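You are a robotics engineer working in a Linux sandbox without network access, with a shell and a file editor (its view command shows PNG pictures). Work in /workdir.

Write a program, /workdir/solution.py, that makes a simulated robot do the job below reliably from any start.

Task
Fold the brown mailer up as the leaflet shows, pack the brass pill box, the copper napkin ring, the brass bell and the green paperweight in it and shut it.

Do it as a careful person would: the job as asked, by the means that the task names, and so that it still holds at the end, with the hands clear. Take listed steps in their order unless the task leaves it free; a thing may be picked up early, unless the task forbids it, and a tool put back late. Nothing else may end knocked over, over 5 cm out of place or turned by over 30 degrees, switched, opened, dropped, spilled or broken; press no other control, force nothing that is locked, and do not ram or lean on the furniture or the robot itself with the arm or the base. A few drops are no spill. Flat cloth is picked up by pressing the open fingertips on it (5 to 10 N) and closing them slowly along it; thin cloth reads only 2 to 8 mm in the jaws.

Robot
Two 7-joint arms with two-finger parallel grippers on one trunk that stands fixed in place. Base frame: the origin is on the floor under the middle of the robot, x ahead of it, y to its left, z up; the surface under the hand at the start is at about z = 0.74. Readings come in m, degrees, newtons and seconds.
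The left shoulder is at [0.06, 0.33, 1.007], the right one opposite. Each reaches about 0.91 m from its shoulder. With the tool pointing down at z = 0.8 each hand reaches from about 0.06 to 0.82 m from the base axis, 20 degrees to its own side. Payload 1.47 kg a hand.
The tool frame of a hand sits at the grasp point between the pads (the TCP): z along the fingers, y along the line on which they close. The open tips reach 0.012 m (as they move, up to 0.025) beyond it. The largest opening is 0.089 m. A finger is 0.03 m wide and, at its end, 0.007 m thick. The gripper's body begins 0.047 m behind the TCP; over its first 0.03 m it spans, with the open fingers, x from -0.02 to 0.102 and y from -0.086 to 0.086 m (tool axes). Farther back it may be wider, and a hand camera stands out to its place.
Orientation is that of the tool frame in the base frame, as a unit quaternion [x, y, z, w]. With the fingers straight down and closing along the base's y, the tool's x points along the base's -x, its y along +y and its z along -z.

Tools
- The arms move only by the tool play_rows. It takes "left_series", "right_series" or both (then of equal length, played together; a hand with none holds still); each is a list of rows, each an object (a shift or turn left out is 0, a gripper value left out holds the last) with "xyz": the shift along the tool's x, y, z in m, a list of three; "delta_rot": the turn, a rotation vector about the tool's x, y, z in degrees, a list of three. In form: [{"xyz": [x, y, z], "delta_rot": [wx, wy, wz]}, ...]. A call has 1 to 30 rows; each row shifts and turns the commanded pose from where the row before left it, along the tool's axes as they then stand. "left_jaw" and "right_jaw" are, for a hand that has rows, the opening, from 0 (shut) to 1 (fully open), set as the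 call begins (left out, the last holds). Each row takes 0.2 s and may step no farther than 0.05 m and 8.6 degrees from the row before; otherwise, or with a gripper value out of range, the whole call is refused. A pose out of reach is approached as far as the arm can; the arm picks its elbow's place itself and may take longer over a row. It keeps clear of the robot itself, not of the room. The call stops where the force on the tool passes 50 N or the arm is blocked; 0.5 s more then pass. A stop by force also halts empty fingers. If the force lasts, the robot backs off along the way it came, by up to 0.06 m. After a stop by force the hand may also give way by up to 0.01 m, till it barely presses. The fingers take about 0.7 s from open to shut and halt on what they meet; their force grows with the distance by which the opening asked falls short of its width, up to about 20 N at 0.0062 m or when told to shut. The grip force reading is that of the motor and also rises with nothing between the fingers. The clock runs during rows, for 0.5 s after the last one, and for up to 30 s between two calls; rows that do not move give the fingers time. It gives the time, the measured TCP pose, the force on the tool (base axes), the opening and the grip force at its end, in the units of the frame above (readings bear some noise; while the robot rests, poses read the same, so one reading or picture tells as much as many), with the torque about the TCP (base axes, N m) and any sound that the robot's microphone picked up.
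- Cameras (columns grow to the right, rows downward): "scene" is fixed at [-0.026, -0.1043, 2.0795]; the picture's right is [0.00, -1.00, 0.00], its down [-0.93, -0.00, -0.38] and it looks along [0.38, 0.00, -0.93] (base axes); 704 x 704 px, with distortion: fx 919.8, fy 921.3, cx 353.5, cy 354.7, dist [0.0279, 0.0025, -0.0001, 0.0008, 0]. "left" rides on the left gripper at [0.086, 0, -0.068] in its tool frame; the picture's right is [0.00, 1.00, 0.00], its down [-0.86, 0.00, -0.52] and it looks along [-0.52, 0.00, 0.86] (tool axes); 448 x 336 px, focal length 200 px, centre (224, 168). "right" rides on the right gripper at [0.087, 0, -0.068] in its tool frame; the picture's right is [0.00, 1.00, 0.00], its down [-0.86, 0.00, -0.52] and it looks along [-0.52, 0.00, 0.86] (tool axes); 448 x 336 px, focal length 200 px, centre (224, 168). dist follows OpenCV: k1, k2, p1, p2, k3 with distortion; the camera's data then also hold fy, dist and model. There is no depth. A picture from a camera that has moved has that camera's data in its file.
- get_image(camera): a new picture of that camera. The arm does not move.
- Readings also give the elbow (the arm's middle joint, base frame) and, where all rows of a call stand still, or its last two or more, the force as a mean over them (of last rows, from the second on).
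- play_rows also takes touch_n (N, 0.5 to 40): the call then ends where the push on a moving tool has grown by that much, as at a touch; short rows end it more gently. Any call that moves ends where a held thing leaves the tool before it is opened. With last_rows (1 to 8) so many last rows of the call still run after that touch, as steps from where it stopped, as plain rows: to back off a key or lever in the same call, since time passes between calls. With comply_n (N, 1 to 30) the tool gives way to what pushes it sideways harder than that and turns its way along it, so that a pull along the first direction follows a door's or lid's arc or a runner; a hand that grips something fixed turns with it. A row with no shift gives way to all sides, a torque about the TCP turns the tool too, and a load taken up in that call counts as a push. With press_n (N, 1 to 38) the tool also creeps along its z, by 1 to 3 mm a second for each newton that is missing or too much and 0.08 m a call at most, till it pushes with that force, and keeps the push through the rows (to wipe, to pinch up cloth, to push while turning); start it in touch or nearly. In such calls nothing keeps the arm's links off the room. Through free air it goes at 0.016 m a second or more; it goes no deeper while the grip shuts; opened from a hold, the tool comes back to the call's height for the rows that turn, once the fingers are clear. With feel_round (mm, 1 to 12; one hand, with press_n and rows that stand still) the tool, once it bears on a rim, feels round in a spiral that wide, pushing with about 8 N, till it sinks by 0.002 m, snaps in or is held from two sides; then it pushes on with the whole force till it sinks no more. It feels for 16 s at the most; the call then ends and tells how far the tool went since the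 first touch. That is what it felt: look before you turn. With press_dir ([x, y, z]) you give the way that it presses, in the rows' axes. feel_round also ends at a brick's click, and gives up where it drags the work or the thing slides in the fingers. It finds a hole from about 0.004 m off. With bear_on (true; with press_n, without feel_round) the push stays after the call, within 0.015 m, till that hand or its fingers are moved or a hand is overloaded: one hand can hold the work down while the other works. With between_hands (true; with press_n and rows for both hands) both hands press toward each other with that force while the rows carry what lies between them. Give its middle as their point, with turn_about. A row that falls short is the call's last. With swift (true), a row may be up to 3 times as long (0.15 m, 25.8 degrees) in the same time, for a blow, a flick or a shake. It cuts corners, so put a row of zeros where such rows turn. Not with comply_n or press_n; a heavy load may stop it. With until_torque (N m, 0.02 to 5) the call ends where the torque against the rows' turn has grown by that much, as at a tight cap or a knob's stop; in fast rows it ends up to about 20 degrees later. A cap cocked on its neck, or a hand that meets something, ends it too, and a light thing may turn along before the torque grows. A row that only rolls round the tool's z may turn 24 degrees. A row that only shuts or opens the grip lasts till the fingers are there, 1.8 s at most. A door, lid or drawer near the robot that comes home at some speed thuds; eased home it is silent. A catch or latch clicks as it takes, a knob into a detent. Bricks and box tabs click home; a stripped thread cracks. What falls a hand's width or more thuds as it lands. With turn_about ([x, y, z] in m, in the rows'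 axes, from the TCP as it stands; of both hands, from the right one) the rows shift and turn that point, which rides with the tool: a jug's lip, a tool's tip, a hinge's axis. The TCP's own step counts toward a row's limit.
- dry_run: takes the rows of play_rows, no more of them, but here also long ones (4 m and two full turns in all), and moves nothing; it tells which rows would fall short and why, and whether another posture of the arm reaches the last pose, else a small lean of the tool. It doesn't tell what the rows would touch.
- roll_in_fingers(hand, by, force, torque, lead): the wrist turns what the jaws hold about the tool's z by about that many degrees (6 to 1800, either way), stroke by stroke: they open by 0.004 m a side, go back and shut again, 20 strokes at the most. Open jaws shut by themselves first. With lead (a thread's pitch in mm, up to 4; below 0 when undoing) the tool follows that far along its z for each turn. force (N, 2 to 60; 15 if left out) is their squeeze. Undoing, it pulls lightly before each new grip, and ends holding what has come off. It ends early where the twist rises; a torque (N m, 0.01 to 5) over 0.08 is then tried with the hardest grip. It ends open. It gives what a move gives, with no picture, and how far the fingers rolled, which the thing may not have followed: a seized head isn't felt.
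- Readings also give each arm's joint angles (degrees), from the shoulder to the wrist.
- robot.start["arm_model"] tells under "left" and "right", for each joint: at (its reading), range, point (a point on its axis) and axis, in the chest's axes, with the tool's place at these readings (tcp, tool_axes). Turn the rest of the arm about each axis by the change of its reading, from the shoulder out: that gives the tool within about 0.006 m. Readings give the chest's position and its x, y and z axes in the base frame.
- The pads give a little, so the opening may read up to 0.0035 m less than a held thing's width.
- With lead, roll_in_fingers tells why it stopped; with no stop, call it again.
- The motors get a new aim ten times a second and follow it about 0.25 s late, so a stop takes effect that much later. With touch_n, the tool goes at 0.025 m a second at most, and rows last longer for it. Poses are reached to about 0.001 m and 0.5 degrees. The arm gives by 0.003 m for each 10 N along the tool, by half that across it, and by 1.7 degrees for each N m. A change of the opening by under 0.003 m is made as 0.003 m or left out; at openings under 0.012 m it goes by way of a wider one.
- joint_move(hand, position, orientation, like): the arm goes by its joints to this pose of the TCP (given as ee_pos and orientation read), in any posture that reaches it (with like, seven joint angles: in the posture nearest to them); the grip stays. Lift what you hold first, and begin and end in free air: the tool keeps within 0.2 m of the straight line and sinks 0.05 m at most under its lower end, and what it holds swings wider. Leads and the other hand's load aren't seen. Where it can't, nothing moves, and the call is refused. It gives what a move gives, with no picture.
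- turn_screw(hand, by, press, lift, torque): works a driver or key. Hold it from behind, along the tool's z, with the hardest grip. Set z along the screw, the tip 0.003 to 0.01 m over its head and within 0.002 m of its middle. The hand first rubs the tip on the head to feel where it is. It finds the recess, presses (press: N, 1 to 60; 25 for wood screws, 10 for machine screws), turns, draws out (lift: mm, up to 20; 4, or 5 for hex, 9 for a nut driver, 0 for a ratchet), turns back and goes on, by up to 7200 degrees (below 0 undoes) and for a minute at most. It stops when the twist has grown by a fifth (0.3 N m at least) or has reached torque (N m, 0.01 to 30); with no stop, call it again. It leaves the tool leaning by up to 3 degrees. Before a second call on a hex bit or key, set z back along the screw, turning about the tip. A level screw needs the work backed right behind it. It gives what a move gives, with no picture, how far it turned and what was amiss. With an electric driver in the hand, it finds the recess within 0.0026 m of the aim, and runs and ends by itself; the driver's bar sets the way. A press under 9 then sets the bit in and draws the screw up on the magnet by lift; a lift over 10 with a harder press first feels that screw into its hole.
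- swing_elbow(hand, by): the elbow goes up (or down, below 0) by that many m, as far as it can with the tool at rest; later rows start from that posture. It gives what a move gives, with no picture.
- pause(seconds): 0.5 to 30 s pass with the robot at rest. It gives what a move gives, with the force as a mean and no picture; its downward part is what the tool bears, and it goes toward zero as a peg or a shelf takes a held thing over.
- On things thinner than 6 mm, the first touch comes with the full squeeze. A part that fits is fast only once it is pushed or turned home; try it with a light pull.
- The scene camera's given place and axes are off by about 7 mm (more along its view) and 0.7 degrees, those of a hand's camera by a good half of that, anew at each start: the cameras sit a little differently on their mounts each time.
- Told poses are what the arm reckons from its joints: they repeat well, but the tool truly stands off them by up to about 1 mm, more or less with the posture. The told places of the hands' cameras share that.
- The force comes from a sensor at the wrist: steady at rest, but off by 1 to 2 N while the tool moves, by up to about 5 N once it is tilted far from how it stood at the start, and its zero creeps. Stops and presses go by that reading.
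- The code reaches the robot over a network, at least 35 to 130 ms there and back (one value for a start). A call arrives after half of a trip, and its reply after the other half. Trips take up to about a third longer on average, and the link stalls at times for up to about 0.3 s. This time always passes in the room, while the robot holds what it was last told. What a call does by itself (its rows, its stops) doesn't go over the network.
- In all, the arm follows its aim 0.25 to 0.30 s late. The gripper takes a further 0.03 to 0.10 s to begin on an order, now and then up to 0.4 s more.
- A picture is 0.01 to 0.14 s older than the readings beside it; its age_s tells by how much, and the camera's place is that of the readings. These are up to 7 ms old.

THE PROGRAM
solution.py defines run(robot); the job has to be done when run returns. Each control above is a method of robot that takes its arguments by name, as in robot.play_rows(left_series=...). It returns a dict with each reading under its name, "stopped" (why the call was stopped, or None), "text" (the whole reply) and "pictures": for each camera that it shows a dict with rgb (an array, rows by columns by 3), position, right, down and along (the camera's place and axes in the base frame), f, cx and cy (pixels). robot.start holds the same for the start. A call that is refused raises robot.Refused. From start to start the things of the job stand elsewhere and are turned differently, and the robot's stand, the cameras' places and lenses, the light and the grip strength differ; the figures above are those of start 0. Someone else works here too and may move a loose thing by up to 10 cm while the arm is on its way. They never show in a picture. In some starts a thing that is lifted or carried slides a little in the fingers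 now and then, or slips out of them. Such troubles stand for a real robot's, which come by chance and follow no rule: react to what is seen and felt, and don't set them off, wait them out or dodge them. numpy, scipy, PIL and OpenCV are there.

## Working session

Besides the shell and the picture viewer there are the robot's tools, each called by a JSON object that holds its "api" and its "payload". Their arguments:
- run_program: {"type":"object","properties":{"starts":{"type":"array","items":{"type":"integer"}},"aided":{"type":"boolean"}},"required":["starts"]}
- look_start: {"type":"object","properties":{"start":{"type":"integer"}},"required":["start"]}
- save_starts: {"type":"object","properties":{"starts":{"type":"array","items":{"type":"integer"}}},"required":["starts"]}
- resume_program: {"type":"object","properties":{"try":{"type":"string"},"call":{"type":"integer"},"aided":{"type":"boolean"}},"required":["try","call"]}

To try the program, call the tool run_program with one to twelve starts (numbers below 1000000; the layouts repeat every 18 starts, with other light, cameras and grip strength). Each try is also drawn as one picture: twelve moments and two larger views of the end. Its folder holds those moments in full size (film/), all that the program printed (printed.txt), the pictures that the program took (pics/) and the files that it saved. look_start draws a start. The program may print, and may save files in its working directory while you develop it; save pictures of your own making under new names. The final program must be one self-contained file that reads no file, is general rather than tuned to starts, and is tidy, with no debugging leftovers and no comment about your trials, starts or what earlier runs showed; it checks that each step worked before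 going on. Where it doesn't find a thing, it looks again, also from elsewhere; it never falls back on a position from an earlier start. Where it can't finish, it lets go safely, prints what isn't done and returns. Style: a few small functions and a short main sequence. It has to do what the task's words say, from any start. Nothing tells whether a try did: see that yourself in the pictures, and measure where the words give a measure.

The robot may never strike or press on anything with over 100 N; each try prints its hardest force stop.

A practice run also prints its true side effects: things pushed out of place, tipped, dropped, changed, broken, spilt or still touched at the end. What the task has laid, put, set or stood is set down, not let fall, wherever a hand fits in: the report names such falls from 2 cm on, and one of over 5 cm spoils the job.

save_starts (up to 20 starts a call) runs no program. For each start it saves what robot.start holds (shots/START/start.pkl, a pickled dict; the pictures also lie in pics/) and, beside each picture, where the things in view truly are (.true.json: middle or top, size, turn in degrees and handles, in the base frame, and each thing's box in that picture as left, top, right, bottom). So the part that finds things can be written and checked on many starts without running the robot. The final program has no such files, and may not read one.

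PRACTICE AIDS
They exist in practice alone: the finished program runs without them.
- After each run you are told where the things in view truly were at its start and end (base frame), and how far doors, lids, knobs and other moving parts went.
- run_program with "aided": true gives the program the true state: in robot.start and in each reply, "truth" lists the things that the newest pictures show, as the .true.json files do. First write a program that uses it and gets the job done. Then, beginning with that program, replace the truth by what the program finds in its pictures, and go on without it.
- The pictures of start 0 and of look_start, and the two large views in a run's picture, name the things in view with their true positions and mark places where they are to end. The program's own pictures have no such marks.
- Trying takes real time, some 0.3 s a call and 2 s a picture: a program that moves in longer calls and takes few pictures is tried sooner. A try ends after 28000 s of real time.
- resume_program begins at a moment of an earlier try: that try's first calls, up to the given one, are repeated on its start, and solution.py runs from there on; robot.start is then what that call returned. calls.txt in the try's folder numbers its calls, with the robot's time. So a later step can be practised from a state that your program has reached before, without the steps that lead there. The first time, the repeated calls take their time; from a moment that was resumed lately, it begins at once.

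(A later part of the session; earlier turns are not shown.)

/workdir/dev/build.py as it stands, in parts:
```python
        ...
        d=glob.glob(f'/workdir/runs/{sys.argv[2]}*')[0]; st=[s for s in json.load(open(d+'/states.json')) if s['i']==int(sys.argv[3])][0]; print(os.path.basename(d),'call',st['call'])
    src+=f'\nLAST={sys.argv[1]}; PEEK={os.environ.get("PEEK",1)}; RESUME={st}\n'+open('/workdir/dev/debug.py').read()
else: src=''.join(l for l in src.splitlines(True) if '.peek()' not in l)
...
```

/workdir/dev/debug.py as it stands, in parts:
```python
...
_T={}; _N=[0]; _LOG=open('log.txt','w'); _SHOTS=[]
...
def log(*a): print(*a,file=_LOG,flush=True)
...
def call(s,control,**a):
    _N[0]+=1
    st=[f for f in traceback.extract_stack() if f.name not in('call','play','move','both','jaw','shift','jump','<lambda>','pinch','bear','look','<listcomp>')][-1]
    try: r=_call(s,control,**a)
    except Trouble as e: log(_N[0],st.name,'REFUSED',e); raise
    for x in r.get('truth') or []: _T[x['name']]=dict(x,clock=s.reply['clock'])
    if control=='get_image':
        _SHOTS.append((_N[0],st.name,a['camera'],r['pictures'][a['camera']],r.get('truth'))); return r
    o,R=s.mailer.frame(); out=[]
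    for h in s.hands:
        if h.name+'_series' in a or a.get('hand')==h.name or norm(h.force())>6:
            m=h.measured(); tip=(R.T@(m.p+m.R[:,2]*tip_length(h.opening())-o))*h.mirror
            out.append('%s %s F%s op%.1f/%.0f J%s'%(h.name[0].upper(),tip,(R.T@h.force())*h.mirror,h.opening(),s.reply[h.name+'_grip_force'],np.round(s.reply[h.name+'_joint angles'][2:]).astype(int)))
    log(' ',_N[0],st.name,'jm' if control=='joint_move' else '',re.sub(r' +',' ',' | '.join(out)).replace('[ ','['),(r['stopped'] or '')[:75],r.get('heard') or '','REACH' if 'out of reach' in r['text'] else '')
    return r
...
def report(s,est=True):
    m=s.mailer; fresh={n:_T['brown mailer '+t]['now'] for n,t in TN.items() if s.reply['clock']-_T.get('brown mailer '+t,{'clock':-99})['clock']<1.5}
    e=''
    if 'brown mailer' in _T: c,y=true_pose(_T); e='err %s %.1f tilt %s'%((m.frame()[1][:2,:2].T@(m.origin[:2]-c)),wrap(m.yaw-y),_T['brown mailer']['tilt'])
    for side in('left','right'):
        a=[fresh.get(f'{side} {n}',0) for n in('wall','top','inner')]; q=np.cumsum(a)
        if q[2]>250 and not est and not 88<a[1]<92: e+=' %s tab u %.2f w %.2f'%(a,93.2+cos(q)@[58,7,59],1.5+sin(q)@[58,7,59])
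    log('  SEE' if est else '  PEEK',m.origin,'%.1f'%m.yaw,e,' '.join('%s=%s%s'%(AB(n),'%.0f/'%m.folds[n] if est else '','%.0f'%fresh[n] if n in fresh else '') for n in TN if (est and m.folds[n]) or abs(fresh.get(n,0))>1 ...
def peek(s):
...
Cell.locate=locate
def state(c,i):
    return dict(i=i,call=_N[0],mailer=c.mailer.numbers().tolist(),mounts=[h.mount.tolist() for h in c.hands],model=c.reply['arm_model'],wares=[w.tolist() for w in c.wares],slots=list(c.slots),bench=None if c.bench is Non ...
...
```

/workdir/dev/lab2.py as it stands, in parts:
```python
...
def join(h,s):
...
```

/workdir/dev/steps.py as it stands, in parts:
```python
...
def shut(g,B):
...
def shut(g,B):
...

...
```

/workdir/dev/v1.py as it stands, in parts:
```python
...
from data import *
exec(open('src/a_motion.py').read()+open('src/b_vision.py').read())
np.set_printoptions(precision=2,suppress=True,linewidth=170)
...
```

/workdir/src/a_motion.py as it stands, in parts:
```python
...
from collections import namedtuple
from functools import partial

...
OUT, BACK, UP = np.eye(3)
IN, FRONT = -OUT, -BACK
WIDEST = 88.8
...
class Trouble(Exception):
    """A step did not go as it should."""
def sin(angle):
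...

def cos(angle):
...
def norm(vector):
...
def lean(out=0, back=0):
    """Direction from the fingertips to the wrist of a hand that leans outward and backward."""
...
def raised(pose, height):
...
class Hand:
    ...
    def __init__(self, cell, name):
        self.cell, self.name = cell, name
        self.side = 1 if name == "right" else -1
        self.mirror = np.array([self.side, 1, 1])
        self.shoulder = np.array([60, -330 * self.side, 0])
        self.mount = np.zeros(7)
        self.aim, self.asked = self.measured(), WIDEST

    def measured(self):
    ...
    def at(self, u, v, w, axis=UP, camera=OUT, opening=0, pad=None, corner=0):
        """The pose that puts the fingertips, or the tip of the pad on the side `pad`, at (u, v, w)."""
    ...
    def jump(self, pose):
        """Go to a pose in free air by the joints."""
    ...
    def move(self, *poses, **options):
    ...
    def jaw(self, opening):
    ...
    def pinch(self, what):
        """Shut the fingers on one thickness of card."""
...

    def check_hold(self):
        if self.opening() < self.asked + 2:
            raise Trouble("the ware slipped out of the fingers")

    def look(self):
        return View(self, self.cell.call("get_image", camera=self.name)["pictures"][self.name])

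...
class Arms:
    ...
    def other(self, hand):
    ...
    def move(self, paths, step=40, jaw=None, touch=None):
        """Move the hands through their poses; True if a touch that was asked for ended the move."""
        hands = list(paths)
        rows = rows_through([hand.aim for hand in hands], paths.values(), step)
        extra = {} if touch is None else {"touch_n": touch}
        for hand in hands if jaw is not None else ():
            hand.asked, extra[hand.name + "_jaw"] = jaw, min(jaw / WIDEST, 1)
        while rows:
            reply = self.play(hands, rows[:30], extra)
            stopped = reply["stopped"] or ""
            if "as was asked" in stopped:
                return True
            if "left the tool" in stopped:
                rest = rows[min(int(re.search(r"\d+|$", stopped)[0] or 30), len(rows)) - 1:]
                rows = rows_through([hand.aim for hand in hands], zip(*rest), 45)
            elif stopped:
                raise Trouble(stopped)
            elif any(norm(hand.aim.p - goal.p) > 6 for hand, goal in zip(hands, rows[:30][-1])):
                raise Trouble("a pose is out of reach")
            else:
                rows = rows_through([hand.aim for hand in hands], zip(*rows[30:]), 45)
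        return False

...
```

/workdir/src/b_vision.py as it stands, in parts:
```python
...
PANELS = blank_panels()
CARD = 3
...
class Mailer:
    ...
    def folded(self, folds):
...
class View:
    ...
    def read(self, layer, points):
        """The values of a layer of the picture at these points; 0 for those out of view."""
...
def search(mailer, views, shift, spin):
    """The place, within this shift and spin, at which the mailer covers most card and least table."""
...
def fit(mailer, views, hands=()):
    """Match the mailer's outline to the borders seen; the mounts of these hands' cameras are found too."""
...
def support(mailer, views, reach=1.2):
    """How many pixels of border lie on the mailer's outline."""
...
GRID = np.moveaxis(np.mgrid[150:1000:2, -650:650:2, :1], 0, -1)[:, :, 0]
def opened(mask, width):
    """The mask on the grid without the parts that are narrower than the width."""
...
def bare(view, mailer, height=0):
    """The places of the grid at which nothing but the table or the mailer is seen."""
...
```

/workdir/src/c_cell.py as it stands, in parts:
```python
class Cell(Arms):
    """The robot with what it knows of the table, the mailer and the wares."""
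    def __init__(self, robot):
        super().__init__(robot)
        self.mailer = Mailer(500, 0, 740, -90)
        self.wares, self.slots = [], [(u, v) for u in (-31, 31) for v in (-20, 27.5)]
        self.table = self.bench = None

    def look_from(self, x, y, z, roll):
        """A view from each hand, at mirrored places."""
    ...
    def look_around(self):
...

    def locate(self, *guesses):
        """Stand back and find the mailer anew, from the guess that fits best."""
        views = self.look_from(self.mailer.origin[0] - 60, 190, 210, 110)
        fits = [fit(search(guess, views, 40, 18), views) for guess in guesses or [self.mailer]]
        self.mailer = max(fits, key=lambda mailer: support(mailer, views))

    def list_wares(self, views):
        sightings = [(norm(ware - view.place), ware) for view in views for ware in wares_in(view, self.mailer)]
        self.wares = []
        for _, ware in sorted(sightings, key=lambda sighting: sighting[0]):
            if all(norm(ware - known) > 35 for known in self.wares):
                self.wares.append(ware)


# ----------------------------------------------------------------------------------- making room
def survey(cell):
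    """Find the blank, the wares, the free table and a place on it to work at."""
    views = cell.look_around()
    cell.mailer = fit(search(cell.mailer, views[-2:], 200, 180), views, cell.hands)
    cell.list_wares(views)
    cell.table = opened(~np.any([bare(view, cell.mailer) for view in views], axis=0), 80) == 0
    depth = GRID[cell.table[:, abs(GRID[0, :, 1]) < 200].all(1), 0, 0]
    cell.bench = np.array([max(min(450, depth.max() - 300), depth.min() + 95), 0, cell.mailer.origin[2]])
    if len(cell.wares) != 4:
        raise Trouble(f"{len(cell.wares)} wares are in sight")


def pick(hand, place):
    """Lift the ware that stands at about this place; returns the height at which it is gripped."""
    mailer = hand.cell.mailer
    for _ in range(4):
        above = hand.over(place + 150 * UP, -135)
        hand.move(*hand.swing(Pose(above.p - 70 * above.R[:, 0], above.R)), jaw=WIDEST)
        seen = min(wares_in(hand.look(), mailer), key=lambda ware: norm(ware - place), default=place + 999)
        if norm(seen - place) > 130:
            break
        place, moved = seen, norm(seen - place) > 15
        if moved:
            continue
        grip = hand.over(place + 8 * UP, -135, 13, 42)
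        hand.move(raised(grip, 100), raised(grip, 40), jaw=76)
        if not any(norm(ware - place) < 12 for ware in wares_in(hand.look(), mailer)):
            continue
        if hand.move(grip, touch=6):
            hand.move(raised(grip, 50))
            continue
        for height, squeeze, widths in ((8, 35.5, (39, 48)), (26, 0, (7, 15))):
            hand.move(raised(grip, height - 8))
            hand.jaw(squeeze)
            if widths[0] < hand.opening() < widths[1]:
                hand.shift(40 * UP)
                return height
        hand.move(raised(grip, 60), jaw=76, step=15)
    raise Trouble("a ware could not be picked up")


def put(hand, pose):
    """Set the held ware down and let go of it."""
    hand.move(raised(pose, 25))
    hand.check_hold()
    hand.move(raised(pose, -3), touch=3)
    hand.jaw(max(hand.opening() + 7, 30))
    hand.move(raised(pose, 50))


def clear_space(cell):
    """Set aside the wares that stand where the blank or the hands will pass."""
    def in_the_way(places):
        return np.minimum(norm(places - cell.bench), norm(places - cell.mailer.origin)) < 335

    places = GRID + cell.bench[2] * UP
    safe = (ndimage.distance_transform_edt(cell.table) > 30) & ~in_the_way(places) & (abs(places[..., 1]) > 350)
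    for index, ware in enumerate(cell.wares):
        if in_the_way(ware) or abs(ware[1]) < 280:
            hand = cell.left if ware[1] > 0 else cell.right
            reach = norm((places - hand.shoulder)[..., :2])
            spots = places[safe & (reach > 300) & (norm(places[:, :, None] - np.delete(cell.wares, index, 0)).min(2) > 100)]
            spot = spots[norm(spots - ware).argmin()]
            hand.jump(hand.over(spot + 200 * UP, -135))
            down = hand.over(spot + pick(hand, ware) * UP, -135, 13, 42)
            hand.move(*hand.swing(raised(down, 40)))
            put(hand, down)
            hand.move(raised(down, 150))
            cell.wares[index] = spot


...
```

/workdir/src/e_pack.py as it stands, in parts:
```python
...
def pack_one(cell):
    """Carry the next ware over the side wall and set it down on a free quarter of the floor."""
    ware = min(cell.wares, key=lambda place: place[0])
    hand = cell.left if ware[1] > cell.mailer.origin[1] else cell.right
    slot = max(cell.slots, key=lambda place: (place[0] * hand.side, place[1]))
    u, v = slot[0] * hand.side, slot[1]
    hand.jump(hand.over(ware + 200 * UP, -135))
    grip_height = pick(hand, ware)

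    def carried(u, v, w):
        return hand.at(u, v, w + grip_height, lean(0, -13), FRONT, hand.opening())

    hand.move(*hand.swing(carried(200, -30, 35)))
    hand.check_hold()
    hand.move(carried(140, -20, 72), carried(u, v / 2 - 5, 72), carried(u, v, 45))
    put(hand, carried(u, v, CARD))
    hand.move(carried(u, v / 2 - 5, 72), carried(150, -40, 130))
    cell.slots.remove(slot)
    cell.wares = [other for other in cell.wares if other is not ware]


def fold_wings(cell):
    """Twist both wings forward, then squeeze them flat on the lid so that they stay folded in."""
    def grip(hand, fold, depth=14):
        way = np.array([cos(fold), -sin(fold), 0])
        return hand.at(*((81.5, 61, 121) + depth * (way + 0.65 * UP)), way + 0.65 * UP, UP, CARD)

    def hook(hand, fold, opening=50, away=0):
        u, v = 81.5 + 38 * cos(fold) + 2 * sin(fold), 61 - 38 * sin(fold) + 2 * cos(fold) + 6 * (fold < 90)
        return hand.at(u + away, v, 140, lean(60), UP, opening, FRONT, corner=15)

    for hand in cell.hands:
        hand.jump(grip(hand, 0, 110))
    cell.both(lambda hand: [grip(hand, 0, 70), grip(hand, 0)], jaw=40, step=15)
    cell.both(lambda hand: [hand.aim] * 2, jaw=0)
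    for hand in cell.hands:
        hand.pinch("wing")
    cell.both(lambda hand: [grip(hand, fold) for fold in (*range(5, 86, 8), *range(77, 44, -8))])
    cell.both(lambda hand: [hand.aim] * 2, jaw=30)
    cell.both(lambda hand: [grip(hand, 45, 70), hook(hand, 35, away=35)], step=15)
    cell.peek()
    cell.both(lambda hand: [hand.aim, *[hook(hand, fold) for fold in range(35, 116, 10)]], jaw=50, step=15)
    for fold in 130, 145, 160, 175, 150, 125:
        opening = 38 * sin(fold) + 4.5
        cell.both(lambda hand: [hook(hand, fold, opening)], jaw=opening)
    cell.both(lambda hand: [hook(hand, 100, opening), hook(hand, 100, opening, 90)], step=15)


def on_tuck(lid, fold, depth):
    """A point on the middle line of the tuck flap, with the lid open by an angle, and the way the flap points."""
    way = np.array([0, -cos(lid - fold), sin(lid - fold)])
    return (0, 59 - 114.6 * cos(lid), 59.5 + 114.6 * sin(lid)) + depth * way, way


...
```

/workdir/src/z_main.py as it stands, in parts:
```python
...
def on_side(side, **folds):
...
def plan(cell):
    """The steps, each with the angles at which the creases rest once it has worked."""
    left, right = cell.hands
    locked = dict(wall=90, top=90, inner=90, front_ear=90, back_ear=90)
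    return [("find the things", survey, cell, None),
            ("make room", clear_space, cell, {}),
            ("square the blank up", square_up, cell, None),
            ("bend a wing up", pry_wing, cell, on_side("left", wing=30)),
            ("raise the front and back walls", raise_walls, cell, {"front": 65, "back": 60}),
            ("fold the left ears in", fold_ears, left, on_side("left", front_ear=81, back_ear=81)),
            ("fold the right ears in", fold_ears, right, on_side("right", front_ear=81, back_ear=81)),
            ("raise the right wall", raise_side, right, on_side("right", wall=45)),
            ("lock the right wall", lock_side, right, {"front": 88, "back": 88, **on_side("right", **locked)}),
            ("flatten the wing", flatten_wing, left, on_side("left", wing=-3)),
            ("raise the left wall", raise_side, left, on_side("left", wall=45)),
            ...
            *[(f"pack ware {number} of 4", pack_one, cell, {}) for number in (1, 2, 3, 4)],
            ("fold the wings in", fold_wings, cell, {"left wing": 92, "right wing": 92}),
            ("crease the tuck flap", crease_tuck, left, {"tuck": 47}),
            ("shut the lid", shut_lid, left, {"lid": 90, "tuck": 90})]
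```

```bash
cd /workdir; dev/L 077 16 | cut -c1-200; grep -l "^175 " runs/06*/printed.txt; grep -h "^pinch\|^30 \|^60 \|^85 \|^115\|^175" $(grep -l "^175 " runs/06*/printed.txt | tail -1) | cut -c1-150; python3 - <<'E'
import pickle
s=pickle.load(open('/workdir/shots/0/start.pkl','rb')); print(s['arm_model']['right']['range'])
E
```

```text
== 16 fold the wings in call 432 t 613.0
  433 fold_wings jm L [201.6 61.3 199.5] F[-0.6 -0.6 -0.7] op88.8/0 J[-12 110 62 79 -128]   
  434 fold_wings jm R [201.6 61.2 199.6] F[-0.7 -0. 1.3] op88.8/0 J[-11 113 61 77 -128]   
  435 fold_wings  L [96.1 61.3 130.2] F[-0.2 -0.9 -0.9] op40.0/0 J[-6 113 70 66 -131] | R [96. 61.2 130.3] F[-0.5 -0.1 1.1] op40.3/0 J[-4 116 70 64 -131]   
  436 fold_wings  L [95.3 60.9 130.1] F[-0.1 -1.4 -0.8] op3.3/17 J[-6 113 70 66 -131] | R [95.5 61. 130. ] F[-0.6 -0.9 1.1] op3.0/17 J[-4 116 70 64 -131]   
  437 fold_wings  L [95.4 61.2 130.1] F[-0.7 -1.3 0. ] op3.3/17 J[-6 113 70 66 -131]   
  438 fold_wings  R [95.5 61.2 130. ] F[-0.8 -0.1 1.3] op3.0/17 J[-4 116 71 64 -131]   
  439 fold_wings  L [83.6 48.1 131.4] F[-2.6 2.4 1.2] op3.0/17 J[63 135 53 -70 -46] | R [84. 47.1 131.6] F[-1.2 -0.2 3.6] op3.3/17 J[65 138 50 -70 -46]   REACH
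TROUBLE a pose is out of reach
  PEEK [506.1  -3.1 740. ] -91.2 err [ 0.2 -2.9] -0.2 tilt 0 lbe=90 llw=85 low=90 lwt=90 liw=90 rbe=90 rlw=81 row=90 rwt=91 riw=88
runs/061_start17/printed.txt
pinch l [ 94.9  61.1 129.7] F [-0.  -0.6  0.8] op 3.2 t 427.2
pinch r [ 94.8  60.3 130.6] F [-0.2 -0.5  0.4] op 2.9 t 427.2
30 l [ 93.5  54.2 129.6] F [-0.7  0.7 -0.6] op 3.2 t 429.0
30 r [ 93.9  53.3 130.4] F [-0.2 -0.8  0.6] op 3.2 t 429.0
60 l [ 88.6  48.6 129.2] F [ 0.3 -0.2 -0.6] op 2.9 t 430.9
60 r [ 88.7  48.4 130.3] F [ 1.7 -0.4  0.2] op 3.2 t 430.9
85 l [ 83.9  47.  129.7] F [ 2.8 -0.1 -0.2] op 3.2 t 433.5
85 r [ 82.9  45.9 130.9] F [ 3.6 -0.8  0.1] op 2.9 t 433.5
115 l [ 67.6  26.1 139.5] F [ 1.7  0.3 -0.5] op 49.9 t 444.4
115 r [ 67.4  24.7 141. ] F [ 1.4 -0.7  0.9] op 49.9 t 444.4
175 l [ 45.3  57.1 139.5] F [ 3.2 -1.6  0.6] op 8.7 t 449.8
175 r [ 45.1  55.3 141. ] F [3.4 0.6 0.3] op 8.1 t 449.8
[[-175.0, 175.0], [-116.0, 118.0], [-175.0, 175.0], [-3.0, 181.0], [-175.0, 175.0], [-95.0, 178.0], [-175.0, 175.0]]
```

View /workdir/runs/077_start0/film.png

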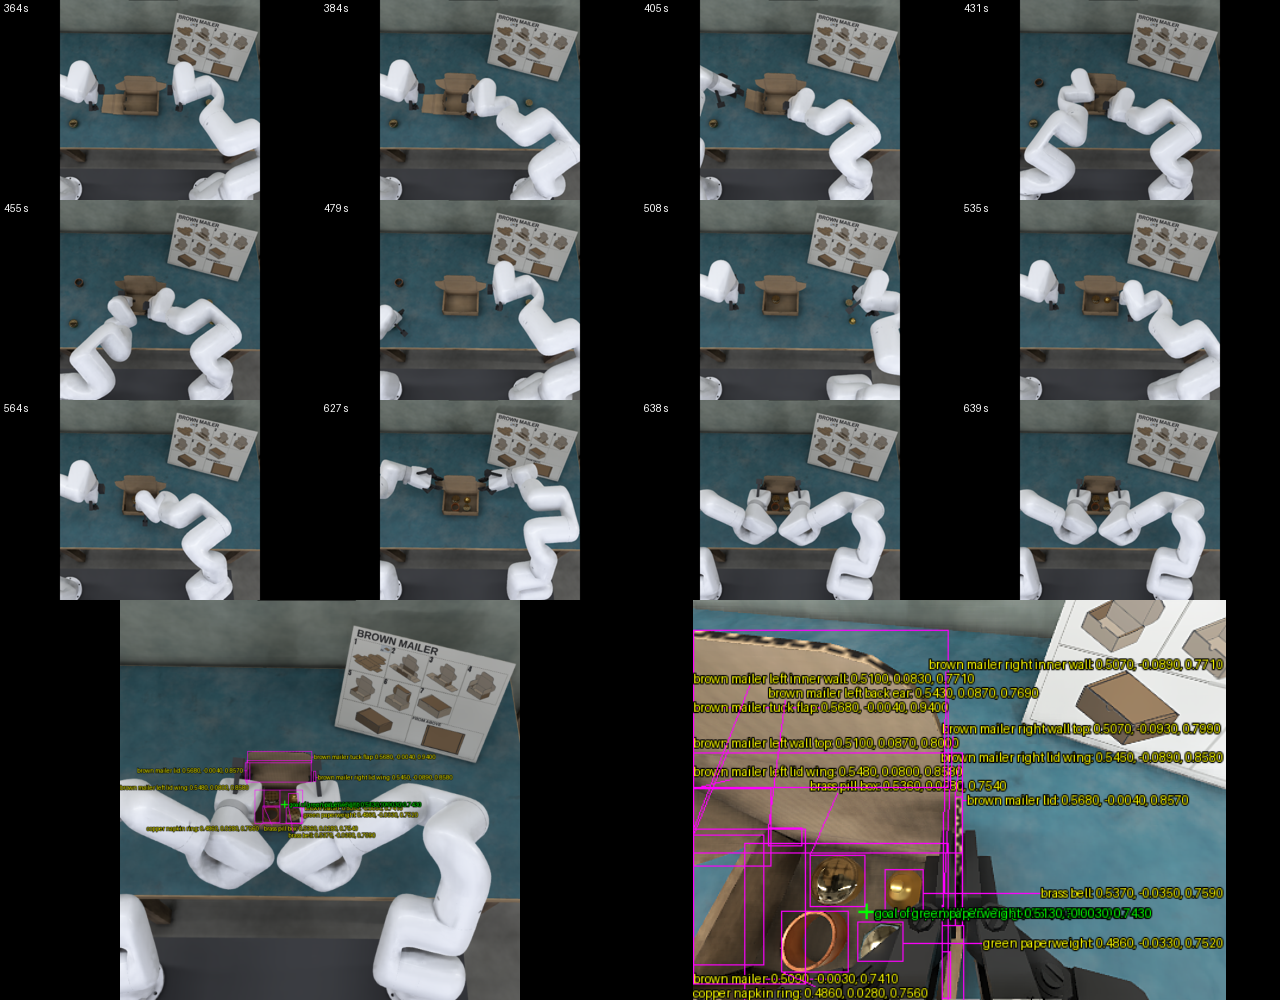

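```bash
cd /workdir; python3 - <<'E'
s=open('src/e_pack.py').read()
a=s.index("def fold_wings"); b=s.index("def on_tuck")
s=s[:a]+'''def fold_wing(hand):
    """Sweep the wing forward, then squeeze it flat on the lid so that it stays folded in."""
    holder = hand.cell.other(hand)
    on_flap = partial(holder.at, axis=lean(60), camera=UP, opening=CARD)

    def hook(fold, opening=50, away=0):
        u, v = 81.5 + 38 * cos(fold) + 2 * sin(fold), 61 - 38 * sin(fold) + 2 * cos(fold) + 6 * (fold < 90)
        return hand.at(u + away, v, 140, lean(60), UP, opening, FRONT, corner=15)

    holder.jump(on_flap(130, 61, 240))
    hand.jump(hook(-15, away=60))
    holder.move(on_flap(48, 61, 198), jaw=70, step=15)
    holder.pinch("tuck flap")
    hand.move(hand.aim, *[hook(fold) for fold in range(-15, 116, 10)], jaw=50, step=15)
    hand.cell.peek()
    for fold in 130, 145, 160, 175, 150, 125:
        opening = 38 * sin(fold) + 4.5
        hand.move(hook(fold, opening), jaw=opening)
    hand.move(hook(100, opening), hook(100, opening, 90), step=15)
    holder.jaw(30)
    holder.move(on_flap(130, 61, 240))


'''+s[b:]
open('src/e_pack.py','w').write(s)
s=open('src/z_main.py').read()
s=s.replace('''            ("fold the wings in", fold_wings, cell, {"left wing": 92, "right wing": 92}),
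''','''            ("fold the left wing in", fold_wing, left, on_side("left", wing=92)),
            ("fold the right wing in", fold_wing, right, on_side("right", wing=92)),
''')
open('src/z_main.py','w').write(s)
E
python3 dev/build.py 19 077 16
```

```text
077_start0 call 432
```

{"api": "resume_program", "payload": {"try": "077_start0", "call": 432, "aided": true}}

```text
start 0: the program ran to its end; ended at 776 s after 98 calls; force stops 0; side effects: none; picture: runs/078_start0/film.png
truly, at the start (base frame, m): brown mailer middle [0.401, -0.052, 0.741], turned -106.0 degrees; brass pill box middle [0.395, 0.271, 0.751], turned 98.0 degrees; brown mailer inside top [0.405, -0.053, 0.743], turned -106.0 degrees; copper napkin ring middle [0.628, 0.167, 0.753], turned 48.0 degrees; brass bell middle [0.435, -0.343, 0.756], turned -148.0 degrees; green paperweight middle [0.519, -0.374, 0.749], turned -49.0 degrees; brown mailer right back ear middle [0.453, -0.187, 0.741], turned to 0.0 degrees (shut 90.0, open 0.0); brown mailer right lid wing middle [0.542, -0.198, 0.741], turned to 0.0 degrees (shut 90.0, open 0.0); brown mailer right wall top middle [0.359, -0.201, 0.741], turned to 0.0 degrees (shut 90.0, open 0.0); brown mailer right inner wall middle [0.35, -0.231, 0.741], turned to 0.0 degrees (shut 90.0, open 0.0); brown mailer right outer wall middle [0.368, -0.17, 0.741], turned to -0.0 degrees (shut 90.0, open 0.0); brown mailer back wall middle [0.486, -0.075, 0.741], turned to -0.0 degrees (shut 90.0, open 0.0); brown mailer lid middle [0.569, -0.099, 0.741], turned to -0.0 degrees (shut 90.0, open 0.0); brown mailer left inner wall middle [0.451, 0.128, 0.741], turned to 0.0 degrees (shut 90.0, open 0.0); brown mailer left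 wall top middle [0.442, 0.097, 0.741], turned to 0.0 degrees (shut 90.0, open 0.0); brown mailer left outer wall middle [0.434, 0.066, 0.741], turned to -0.0 degrees (shut 90.0, open 0.0)
truly, at the end (base frame, m): brown mailer middle [0.509, -0.001, 0.741], turned -91.0 degrees; brown mailer right wall top middle [0.508, -0.091, 0.799], turned to 91.3 degrees (shut 90.0, open 0.0); brown mailer left wall top middle [0.51, 0.09, 0.8], turned to 89.7 degrees (shut 90.0, open 0.0); brown mailer right lid wing middle [0.507, -0.082, 0.778], turned to 90.8 degrees (shut 90.0, open 0.0); brown mailer left lid wing middle [0.509, 0.082, 0.778], turned to 88.9 degrees (shut 90.0, open 0.0); brown mailer right outer wall middle [0.508, -0.094, 0.771], turned to 89.5 degrees (shut 90.0, open 0.0); brown mailer left outer wall middle [0.51, 0.093, 0.771], turned to 89.5 degrees (shut 90.0, open 0.0); brown mailer right inner wall middle [0.508, -0.087, 0.771], turned to 88.0 degrees (shut 90.0, open 0.0); brown mailer left inner wall middle [0.51, 0.086, 0.771], turned to 89.6 degrees (shut 90.0, open 0.0); brown mailer lid middle [0.509, -0.001, 0.799], turned to 88.8 degrees (shut 90.0, open 0.0); brown mailer tuck flap middle [0.453, 0.0, 0.774], turned to 90.8 degrees (shut 90.0, open 0.0); brown mailer front wall middle [0.45, 0.0, 0.77], turned to 89.1 degrees (shut 90.0, open 0.0); brown mailer back wall middle [0.567, -0.001, 0.771], turned to 91.3 degrees (shut 90.0, open 0.0); leaflet middle [0.807, -0.374, 0.873], turned -106.0 degrees
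truly, parts that move: brown mailer right back ear turns from 90 (shut) to 0 (open) degrees: 0 at the start, 0 to 89.5 on the way, 89.5 at the end; brown mailer right lid wing turns from 90 (shut) to 0 (open) degrees: 0 at the start, -0.5 to 172 on the way, 90.8 at the end; brown mailer right wall top turns from 90 (shut) to 0 (open) degrees: 0 at the start, 0 to 91.4 on the way, 91.3 at the end; brown mailer right inner wall turns from 90 (shut) to 0 (open) degrees: 0 at the start, 0 to 88 on the way, 88 at the end; brown mailer right outer wall turns from 90 (shut) to 0 (open) degrees: -0 at the start, -0 to 90.3 on the way, 89.5 at the end; brown mailer back wall turns from 90 (shut) to 0 (open) degrees: -0 at the start, -0 to 91.3 on the way, 91.3 at the end; brown mailer lid turns from 90 (shut) to 0 (open) degrees: -0 at the start, -1.3 to 88.8 on the way, 88.8 at the end; brown mailer left inner wall turns from 90 (shut) to 0 (open) degrees: 0 at the start, 0 to 109.5 on the way, 89.6 at the end
ok up to 19 t 775.9
```

```bash
cd /workdir; dev/L 078 16 | sed 's/ [lr][fbowi][a-z]*=\(8[789]\|9[0123]\)\(\/\(8[789]\|9[012]\)\?\)\?//g' | cut -c1-170
```

```text
== 16 fold the left wing in call 432 t 614.7
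  433 fold_wing jm R [141.1 61.1 245.9] F[-0.8 -0. 1.2] op88.8/0 J[-10 113 66 76 -122]   
  434 fold_wing jm L [194.1 103.9 132.5] F[-0.4 -0.7 -0.7] op88.8/0 J[-9 100 66 79 -133]   
  435 fold_wing  R [53.4 60.9 201. ] F[-0.7 0.4 1.5] op69.9/0 J[-4 114 72 65 -124]   
  436 fold_wing  R [48.4 60.8 198.1] F[-0.9 0.1 1.1] op3.0/17 J[-4 114 72 65 -124]   
  437 fold_wing  L [75.4 50.2 127.3] F[1.8 -0.6 -0.4] op50.0/0 J[-3 115 73 66 -134]   
  PEEK [506.1  -3.1 740. ] -91.2 err [-1.9  1.1] -1.2 tilt 0 fw=89 bw=90 llw=113
  441 fold_wing  L [66.5 47. 127.1] F[0.9 -1.4 -1.6] op34.0/0 J[-2 116 74 65 -134]   
  442 fold_wing  L [59. 50.8 127.3] F[1. -1.2 -0.5] op26.3/0 J[-2 114 74 64 -133]   
  443 fold_wing  L [54.1 54.5 127.6] F[0.1 -1.5 -0.3] op17.8/0 J[-4 114 75 65 -133]   
  444 fold_wing  L [52.4 59.3 126. ] F[1.2 -1.8 -0.9] op8.1/1 J[-4 113 75 65 -132]   
  445 fold_wing  L [57. 51.4 127.6] F[-0.3 -1.8 -0.6] op24.4/0 J[-4 114 75 65 -133]   
  446 fold_wing  L [68.3 46.1 126.6] F[0.2 -1.1 -0.8] op35.2/0 J[-5 116 75 66 -134]   
  447 fold_wing  L [174.5 40.9 126.8] F[-0.2 -0.6 -0.7] op35.2/0 J[-10 116 67 75 -138]   
  448 fold_wing  R [48.4 60.7 197.9] F[-0.8 -0.1 1.1] op30.0/0 J[-4 114 72 65 -124]   
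  449 fold_wing  R [129.3 60.8 239.9] F[-1.3 -0. 0.9] op30.0/0 J[-9 113 65 76 -122]   
  SEE [507.7  -3.5 740. ] -91.0 err [ 0.5 -0.3] -0.0 tilt 0 fw=89/ bw=90/ llw=91/88 lwt=94/90
== 17 fold the right wing in call 454 t 660.9
  455 fold_wing jm L [140.5 60.7 246. ] F[-0.1 -0.6 -0.8] op88.8/0 J[-8 110 65 77 -122]   
  456 fold_wing jm R [194.3 103.9 132.1] F[-1.1 0.9 1.4] op88.8/0 J[-8 104 66 77 -134]   
  457 fold_wing  L [53.7 60.8 201.5] F[-0.1 -0.5 -0.5] op69.9/0 J[-3 111 71 66 -123]   
  458 fold_wing  L [48.1 61.2 198.4] F[-0.7 -0.4 -0.3] op3.3/17 J[-3 111 71 66 -123]   
  459 fold_wing  R [76. 50.5 127. ] F[1.8 0.9 0.6] op50.7/0 J[-4 117 75 64 -134]   
  PEEK [507.7  -3.5 740. ] -91.0 err [4.5 1.7] 1.0 tilt 0 fw=89 bw=90 llw=88 rlw=106
  463 fold_wing  R [66.6 46.5 126.6] F[1.4 0.2 1.4] op34.4/0 J[-3 118 75 64 -134]   
  464 fold_wing  R [59.5 50.6 126.6] F[0.6 -0.7 1.1] op25.9/1 J[-3 117 76 63 -133]   
  465 fold_wing  R [54.4 54.3 126.7] F[0.4 -1.2 1.3] op17.8/0 J[-2 116 76 63 -133]   
  466 fold_wing  R [52. 58.9 126.7] F[1.3 -1.6 1.3] op7.8/1 J[-2 115 76 63 -132]   
  467 fold_wing  R [57.6 52.1 126.8] F[-1.1 -1. 1. ] op24.1/0 J[-2 116 76 63 -133]   
  468 fold_wing  R [69. 46.3 127.2] F[-0.4 -0.1 1.1] op35.9/0 J[-3 118 75 64 -134]   
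  469 fold_wing  R [174.5 40.8 127.3] F[-1.3 0.1 1. ] op35.9/0 J[-8 119 67 73 -138]   
  470 fold_wing  L [48.4 60.8 198.1] F[-0.7 -0.3 -1. ] op30.0/0 J[-3 111 71 66 -123]   
  471 fold_wing  L [129.8 60.2 240.6] F[-0. -1.1 -1.1] op30.0/0 J[-7 110 64 77 -122]   
  SEE [510.1  -2.9 740. ] -91.1 err [-0.2  0.1] -0.1 tilt 0 fw=89/ bw=90/ llw=92/88 lwt=95/90 rlw=93/91
== 18 crease the tuck flap call 476 t 706.8
  477 crease_tuck jm L [158.8 55.7 249.6] F[-0.7 -0.6 -1.1] op88.8/0 J[-13 110 68 83 53]   
  478 hold_wall jm R [193.4 0.3 177.4] F[-0.2 -0.2 0.9] op88.4/0 J[-23 127 31 54 79]   
  479 hold_wall  R [101.9 0.6 56.4] F[0.7 0.3 3.7] op60.7/1 J[-14 127 48 38 72]   
  480 hold_wall  R [101.5 0.9 55.8] F[0.8 -1. 9.6] op60.3/2 J[-14 127 49 38 71]   
  481 hold_wall  R [101.5 1.3 55.6] F[0.7 -2.3 13.1] op61.1/3 J[-14 127 49 38 70]   
  482 crease_tuck  L [49.1 56.9 198.4] F[-0. -1.1 -0.3] op40.0/0 J[-7 112 76 70 51] | R [101.7 1.4 55.6] F[0.5 -2. 13.2] op61.1/3 J[-14 127 49 38 70]   
  483 crease_tuck  L [47.9 56.2 198.4] F[-0.5 -0.9 -0.8] op3.3/17 J[-7 112 76 70 51] | R [101.7 1.4 55.6] F[1.1 -2.2 13.4] op61.1/3 J[-14 127 49 38 70]   
  484 crease_tuck  L [49.2 37.9 189.8] F[-0.9 -0.1 1.1] op3.3/17 J[-3 132 103 60 -13] | R [101.3 1.9 55.6] F[0.2 -1.1 12.8] op61.1/3 J[-14 127 49 38 70]   
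  485 crease_tuck  L [48.7 38.6 189.7] F[-1. -0.7 -0.9] op20.0/0 J[-3 132 104 60 -13] | R [101.3 1.9 55.5] F[0. -0.9 12.8] op61.1/2 J[-14 127 49 38 70]   
  486 crease_tuck  L [147.7 4.2 220.5] F[-1.4 -0.5 -1.2] op20.0/0 J[-10 140 89 69 -9] | R [101.4 1.9 55.5] F[0.1 -0.9 12.7] op61.1/2 J[-14 127 49 38 70]   
  487 unpin  R [101.6 1.2 110.2] F[0.1 -0.1 0.8] op59.6/0 J[-16 127 41 43 79] stopped in row 3 (right hand): the held thing left the tool; the commanded   
  488 unpin  R [101.7 1.1 145.6] F[-0.3 0.3 0.6] op59.6/0 J[-16 125 36 47 83]   
  SEE [511.6  -1.7 740. ] -91.4 err [-0.3  0.6] -0.4 tilt 0 fw=89/ bw=91/ tf=49/44 llw=91/88 lwt=95/90 rlw=93/91
== 19 shut the lid call 493 t 736.4
  494 shut_lid jm L [154.4 19.7 271.2] F[0.7 -0.4 0. ] op88.8/0 J[-19 108 22 68 92]   
  495 hold_wall jm R [193.6 0.1 177.7] F[-0.6 -0. 1. ] op88.8/0 J[-23 127 31 54 79]   
  496 hold_wall  R [102.3 0.6 56.6] F[0.2 0.8 3.4] op59.9/0 J[-15 127 48 38 72]   
  497 hold_wall  R [101.6 1. 55.9] F[0.9 -2.2 10. ] op60.7/2 J[-14 127 49 38 72]   
  498 hold_wall  R [101.5 1.3 55.8] F[0.5 -1.7 13.6] op61.1/4 J[-14 127 49 38 71]   
  499 shut_lid  L [-0. 60.9 236.4] F[0.3 -0.1 0.9] op50.0/0 J[-12 73 6 79 118] | R [101.6 0.9 55.8] F[0.5 -1.6 13.5] op61.1/3 J[-14 127 49 38 71]   
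  500 shut_lid  L [0.1 13.4 147.4] F[2.3 -1.7 5.9] op50.7/2 J[-11 97 5 61 121] | R [101.6 0.9 55.8] F[0.9 -1.6 13.4] op61.1/4 J[-14 127 49 38 71]   
  PEEK [511.6  -1.7 740. ] -91.4 err [-0.3 -0.4] -0.4 tilt 0 fw=89 bw=91 l=22 tf=105 llw=88 rlw=91
  504 shut_lid  L [-0.9 0.5 133.9] F[1.4 -1.3 5.7] op39.6/3 J[-11 101 5 58 122] | R [101.6 1. 55.8] F[0.9 -1.6 13.5] op61.1/3 J[-14 127 49 38 71]   
  505 shut_lid  L [-1.1 -9.6 121.2] F[0.8 -1.4 6.8] op40.0/3 J[-12 110 1 48 126] | R [101.6 1. 55.8] F[0.9 -1.5 13.1] op61.1/3 J[-14 127 49 38 71]   
  506 shut_lid  L [-1.5 -18.7 104.2] F[-0.4 -1.8 3.4] op44.0/1 J[-13 117 -4 40 131] | R [101.6 1. 55.8] F[0.7 -1.5 13.3] op61.1/3 J[-14 127 49 38 71]   
  507 shut_lid  L [-1.2 -20.7 90.2] F[-1.3 -0.2 2.8] op48.5/4 J[-15 123 -11 31 138] | R [101.6 1. 55.8] F[0.7 -1.6 13.3] op61.1/3 J[-14 127 49 38 71]   
  508 shut_lid  L [-0.5 -23. 77.2] F[-1.5 -2.5 3. ] op51.4/2 J[-18 126 -17 25 145] | R [101.6 1. 55.8] F[0.7 -1.5 13.2] op61.1/3 J[-14 127 49 38 71]   
  PEEK [511.6  -1.7 740. ] -91.4 err [ 0.7 -0.3] -0.4 tilt 0 fw=89 bw=91 l=65 tf=126 llw=88 rlw=91
  512 shut_lid  L [-0.3 -25.9 68.3] F[-1.5 0. 2.8] op53.3/3 J[-19 128 -20 22 148] | R [101.6 1. 55.8] F[0.7 -1.5 13.4] op61.1/3 J[-14 127 49 38 71]   
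  513 shut_lid  L [0.2 -35.6 79.1] F[0.7 2.1 3.5] op72.9/2 J[-8 113 4 46 124] | R [101.5 1.5 55.6] F[0.4 -1.5 12.6] op61.1/3 J[-14 127 49 38 71]   
  PEEK [511.6  -1.7 740. ] -91.4 err [0.6 2.7] -0.4 tilt 0 fw=88 bw=91 l=70 tf=102 llw=88 rlw=91
  517 shut_lid  L [-0.1 -38.8 64.8] F[0.4 1.6 3.3] op72.9/2 J[-8 114 4 44 125] | R [101.5 1.5 55.6] F[0.8 -1.5 12.9] op61.1/3 J[-14 127 49 38 71]   
  518 shut_lid  L [0.2 -38.7 62.3] F[0.9 0.6 4.1] op72.9/1 J[-8 114 4 44 124] | R [101.5 1.5 55.6] F[0.7 -1.6 13.1] op61.1/3 J[-14 127 49 38 71]   
  519 shut_lid  L [0.1 -39.2 61.1] F[1.4 0.5 4.6] op72.9/2 J[-8 114 4 44 125] | R [101.5 1.5 55.6] F[0.7 -1.5 12.9] op61.1/3 J[-14 127 49 38 71]   
  PEEK [511.6  -1.7 740. ] -91.4 err [0.6 2.7] -0.4 tilt 0 fw=89 bw=91 l=89 tf=91 llw=89 rlw=91
  523 shut_lid  L [-0.2 -39.7 131.2] F[-0.1 -0.1 0.2] op72.2/0 J[-8 110 3 54 126] | R [101.5 1.6 55.6] F[0.6 -1.5 12.9] op61.1/3 J[-14 127 49 38 71]   
  524 unpin  R [101.3 1.8 109.7] F[-0.1 0.5 0.9] op59.6/0 J[-16 126 41 43 79] stopped in row 3 (right hand): the held thing left the tool; the commanded   
  525 unpin  R [100.8 1.6 145.9] F[-0.2 0.4 0.8] op59.6/0 J[-17 125 36 47 84]   
  SEE [509.3  -0.7 740. ] -90.6 err [-0.3  0.3] 0.4 tilt 0 fw=90/89 bw=92/91 l=90/89 tf=90/91 llw=91/89 lwt=95/90 rlw=93/91 rwt=94/91 ri
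```

```bash
cd /workdir; python3 - <<'E'
import pickle,cv2,numpy as np
S=pickle.load(open('runs/077_start0/shots.pkl','rb'))
print([(s[0],s[1][:4],s[2][0]) for s in S][-16:])
P=[s for s in S if s[1]=='look_from'][-2:]
S2=pickle.load(open('runs/078_start0/shots.pkl','rb'))
P+=[s for s in S2 if s[1]=='look_from'][-2:]
im=np.vstack([np.hstack([s[3]['rgb'] for s in P[i:i+2]]) for i in (0,2)])
cv2.imwrite('/tmp/m.png',cv2.resize(im[...,::-1],None,fx=1.5,fy=1.5,interpolation=cv2.INTER_CUBIC))
E
```

```text
[(367, 'look', 'r'), (370, 'pick', 'r'), (372, 'pick', 'r'), (389, 'look', 'l'), (390, 'look', 'r'), (393, 'pick', 'r'), (395, 'pick', 'r'), (410, 'look', 'l'), (411, 'look', 'r'), (414, 'pick', 'l'), (416, 'pick', 'l'), (431, 'look', 'l'), (432, 'look', 'r'), (440, 'peek', 'l'), (441, 'peek', 'r'), (442, 'peek', 's')]
```

View /tmp/m.png

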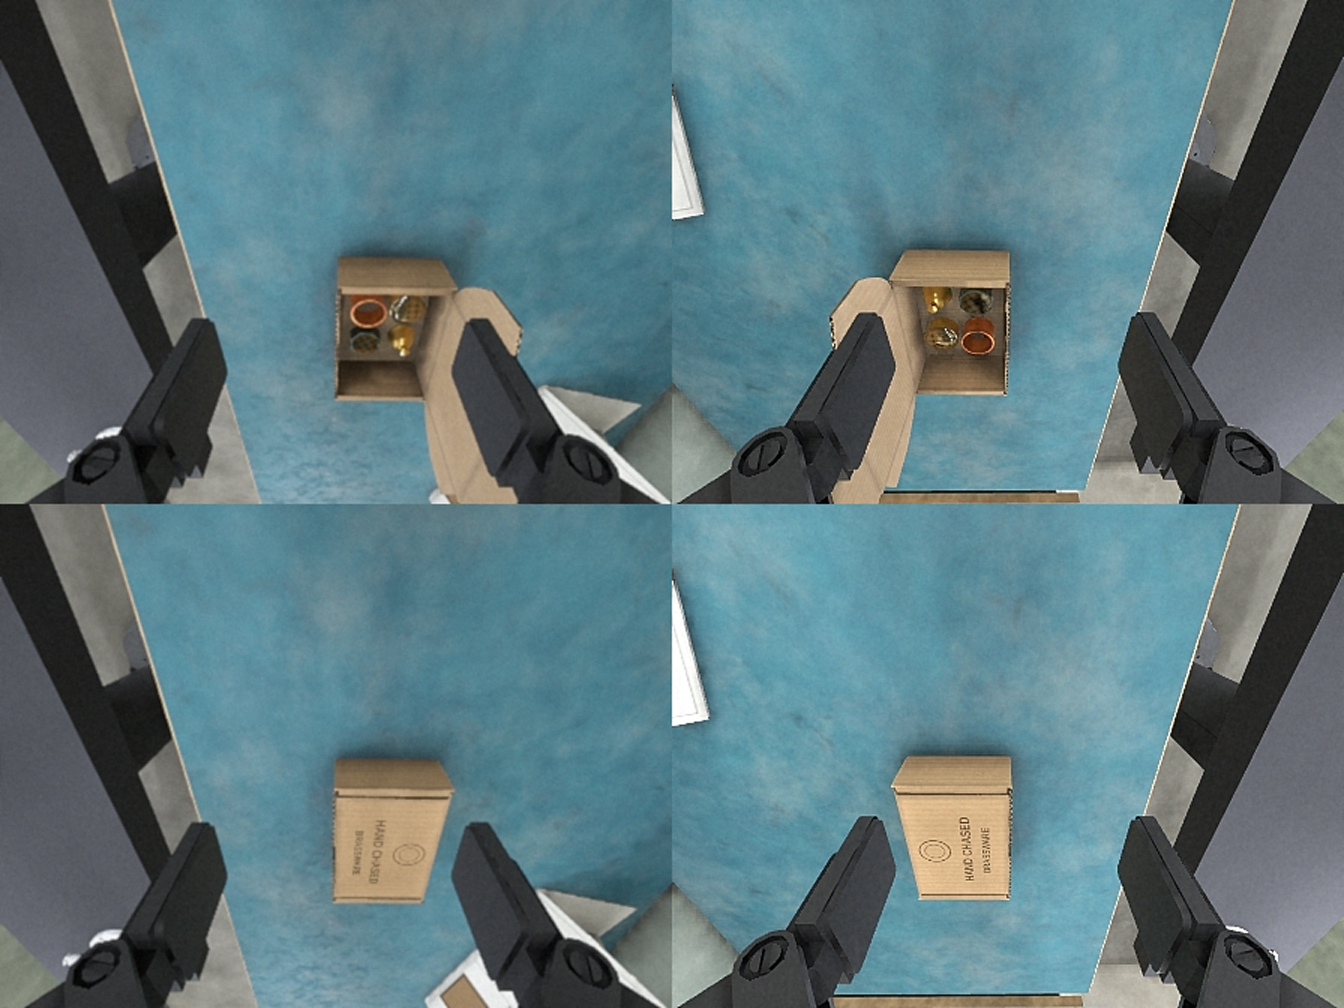

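```bash
cd /workdir; python3 - <<'E'
s=open('src/c_cell.py').read()
a=s.index("    def locate"); b=s.index("    def list_wares")
s=s[:a]+'''    def locate(self, *guesses):
        """Stand back and find the mailer anew, from the guess that fits best; look all round if none fits."""
        views = self.look_from(self.mailer.origin[0] - 60, 190, 210, 110)
        for shift, spin in (40, 18), (160, 90):
            fits = [fit(search(guess, views[-2:], shift, spin), views) for guess in guesses]
            best = max(fits, key=lambda mailer: support(mailer, views))
            self.quality = support(best, views), support(best, views, 12)
            if support(best, views) > max(150, 0.6 * support(best, views, 12)):
                self.mailer = best
                return
            views = self.look_around()
        raise Trouble("the mailer is not to be made out")

'''+s[b:]
a=s.index("    cell.table = opened("); b=s.index("    if len(cell.wares) != 4")
s=s[:a]+'''    table = opened(~np.any([bare(view, cell.mailer) for view in views], axis=0), 80) == 0
    cell.clearance = 2 * ndimage.distance_transform_edt(table)
    blank = np.zeros((321, 321), np.float32)
    for *_, outline in PANELS.values():
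        cv2.fillConvexPoly(blank, np.int32(np.clip(outline, (-300, -80), 300) / 2 + 160), 1)
    cost = cv2.filter2D(np.float32(cell.clearance < 16), -1, blank) + norm(GRID - (450, 0, 0))
    cell.bench = GRID.reshape(-1, 3)[cost.argmin()] + cell.mailer.origin[2] * UP
'''+s[b:]
s=s.replace("self.table = self.bench = None","self.clearance = self.bench = None").replace("(ndimage.distance_transform_edt(cell.table) > 30)","(cell.clearance > 60)")
s=s.replace('''                hand.shift(40 * UP)
''','''                hand.loaded = True
                hand.shift(40 * UP)
''')
s=s.replace('''    hand.check_hold()
    hand.move(raised(pose, -3), touch=3)
''','''    hand.move(raised(pose, -3), touch=3)
    hand.loaded = False
''')
open('src/c_cell.py','w').write(s)

s=open('src/e_pack.py').read()
s=s.replace("    hand.check_hold()\n","")
open('src/e_pack.py','w').write(s)

s=open('src/a_motion.py').read()
a=s.index("    def check_hold"); b=s.index("    def look(self)")
s=s[:a]+s[b:]
s=s.replace("self.aim, self.asked = self.measured(), WIDEST","self.aim, self.asked, self.loaded = self.measured(), WIDEST, False")
s=s.replace('''            stopped = reply["stopped"] or ""
''','''            stopped = reply["stopped"] or ""
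            for hand in hands:
                if hand.loaded and ("left the tool" in stopped or hand.opening() < hand.asked + 2):
                    hand.loaded = False
                    raise Trouble("a ware slipped out of the fingers")
''')
open('src/a_motion.py','w').write(s)

s=open('src/z_main.py').read()
s=s.replace("cell, None)","cell, {})")
s+='''

def let_go(cell):
    """Set down what is carried, open the fingers and draw both hands back."""
    for hand in cell.hands:
        hand.aim = hand.measured()
        with suppress(Trouble):
            if hand.loaded:
                hand.shift(-150 * UP, touch=3)
        hand.loaded = False
        with suppress(Trouble):
            hand.shift(-2 * hand.aim.R[:, 2])
            hand.jaw(hand.opening() + 14)
            hand.shift(-70 * hand.aim.R[:, 2], step=20)
            hand.shift(max(0, cell.mailer.origin[2] + 200 - hand.aim.p[2]) * UP, step=20)


def outcomes(mailer, folds):
    """How a step may have left its creases: all folded, none, all but one, or all of them in part."""
    yield mailer.folded(folds)
    if folds:
        yield mailer
        yield mailer.folded({name: mailer.folds[name] or 0.55 * angle for name, angle in folds.items()})
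    if len(folds) == 2:
        yield from (mailer.folded({name: angle}) for name, angle in folds.items())


def attempt(cell, step, subject, folds):
    """Do a step and see that it worked; try again if it did not."""
    due = {name: angle - cell.mailer.folds[name] for name, angle in folds.items()}
    for _ in range(4):
        try:
            step(subject)
            trouble = None
        except Trouble as error:
            trouble = error
            let_go(cell)
        cell.locate(*outcomes(cell.mailer, folds))
        short = [name for name in folds if abs(due[name]) > 15 and (folds[name] - cell.mailer.folds[name]) / due[name] > 0.35]
        if not (short if folds else trouble):
            return
        trouble = trouble or Trouble("not folded far enough: " + ", ".join(short))
        print(f"{step.__name__}: {trouble}")
    raise trouble


def run(robot):
    cell = Cell(robot)
    steps = plan(cell)
    for index, (_, step, subject, folds) in enumerate(steps):
        try:
            attempt(cell, step, subject, folds)
        except Trouble as trouble:
            let_go(cell)
            print(f"Stopped ({trouble}). Not done:", "; ".join(name for name, *_ in steps[index:]))
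            return
    print("The mailer is folded, packed and shut.")
'''
open('src/z_main.py','w').write(s)
s=open('src/a_motion.py').read()
s=s.replace("from functools import partial","from contextlib import suppress\nfrom functools import partial")
open('src/a_motion.py','w').write(s)

s=open('dev/debug.py').read()
s=s.replace("""    for x in r.get('truth') or []: _T[x['name']]=dict(x,clock=s.reply['clock'])
""","""    for x in r.get('truth') or []:
        o=_T.get(x['name'])
        if o and (x['name']=='brown mailer' or 'mailer' not in x['name']) and norm(np.subtract(x['centre'],o['centre']))>.02:
            log('  MOVED',x['name'],np.array(o['centre'])*1000,'->',np.array(x['centre'])*1000,'tilt',x.get('tilt'),'t',o['clock'],s.reply['clock'])
        _T[x['name']]=dict(x,clock=s.reply['clock'])
""")
s=s.replace("    log('  SEE' if est","    if est: e+=' q%d/%d'%s.quality\n    log('  SEE' if est")
s=s.replace("def state(c,i):","_let_go=let_go\ndef let_go(c):\n    log('  TROUBLE',sys.exc_info()[1]); c.peek(); _let_go(c)\ndef state(c,i):")
open('dev/debug.py','w').write(s)
E
python3 dev/build.py 19
```

```text
(no output)
```

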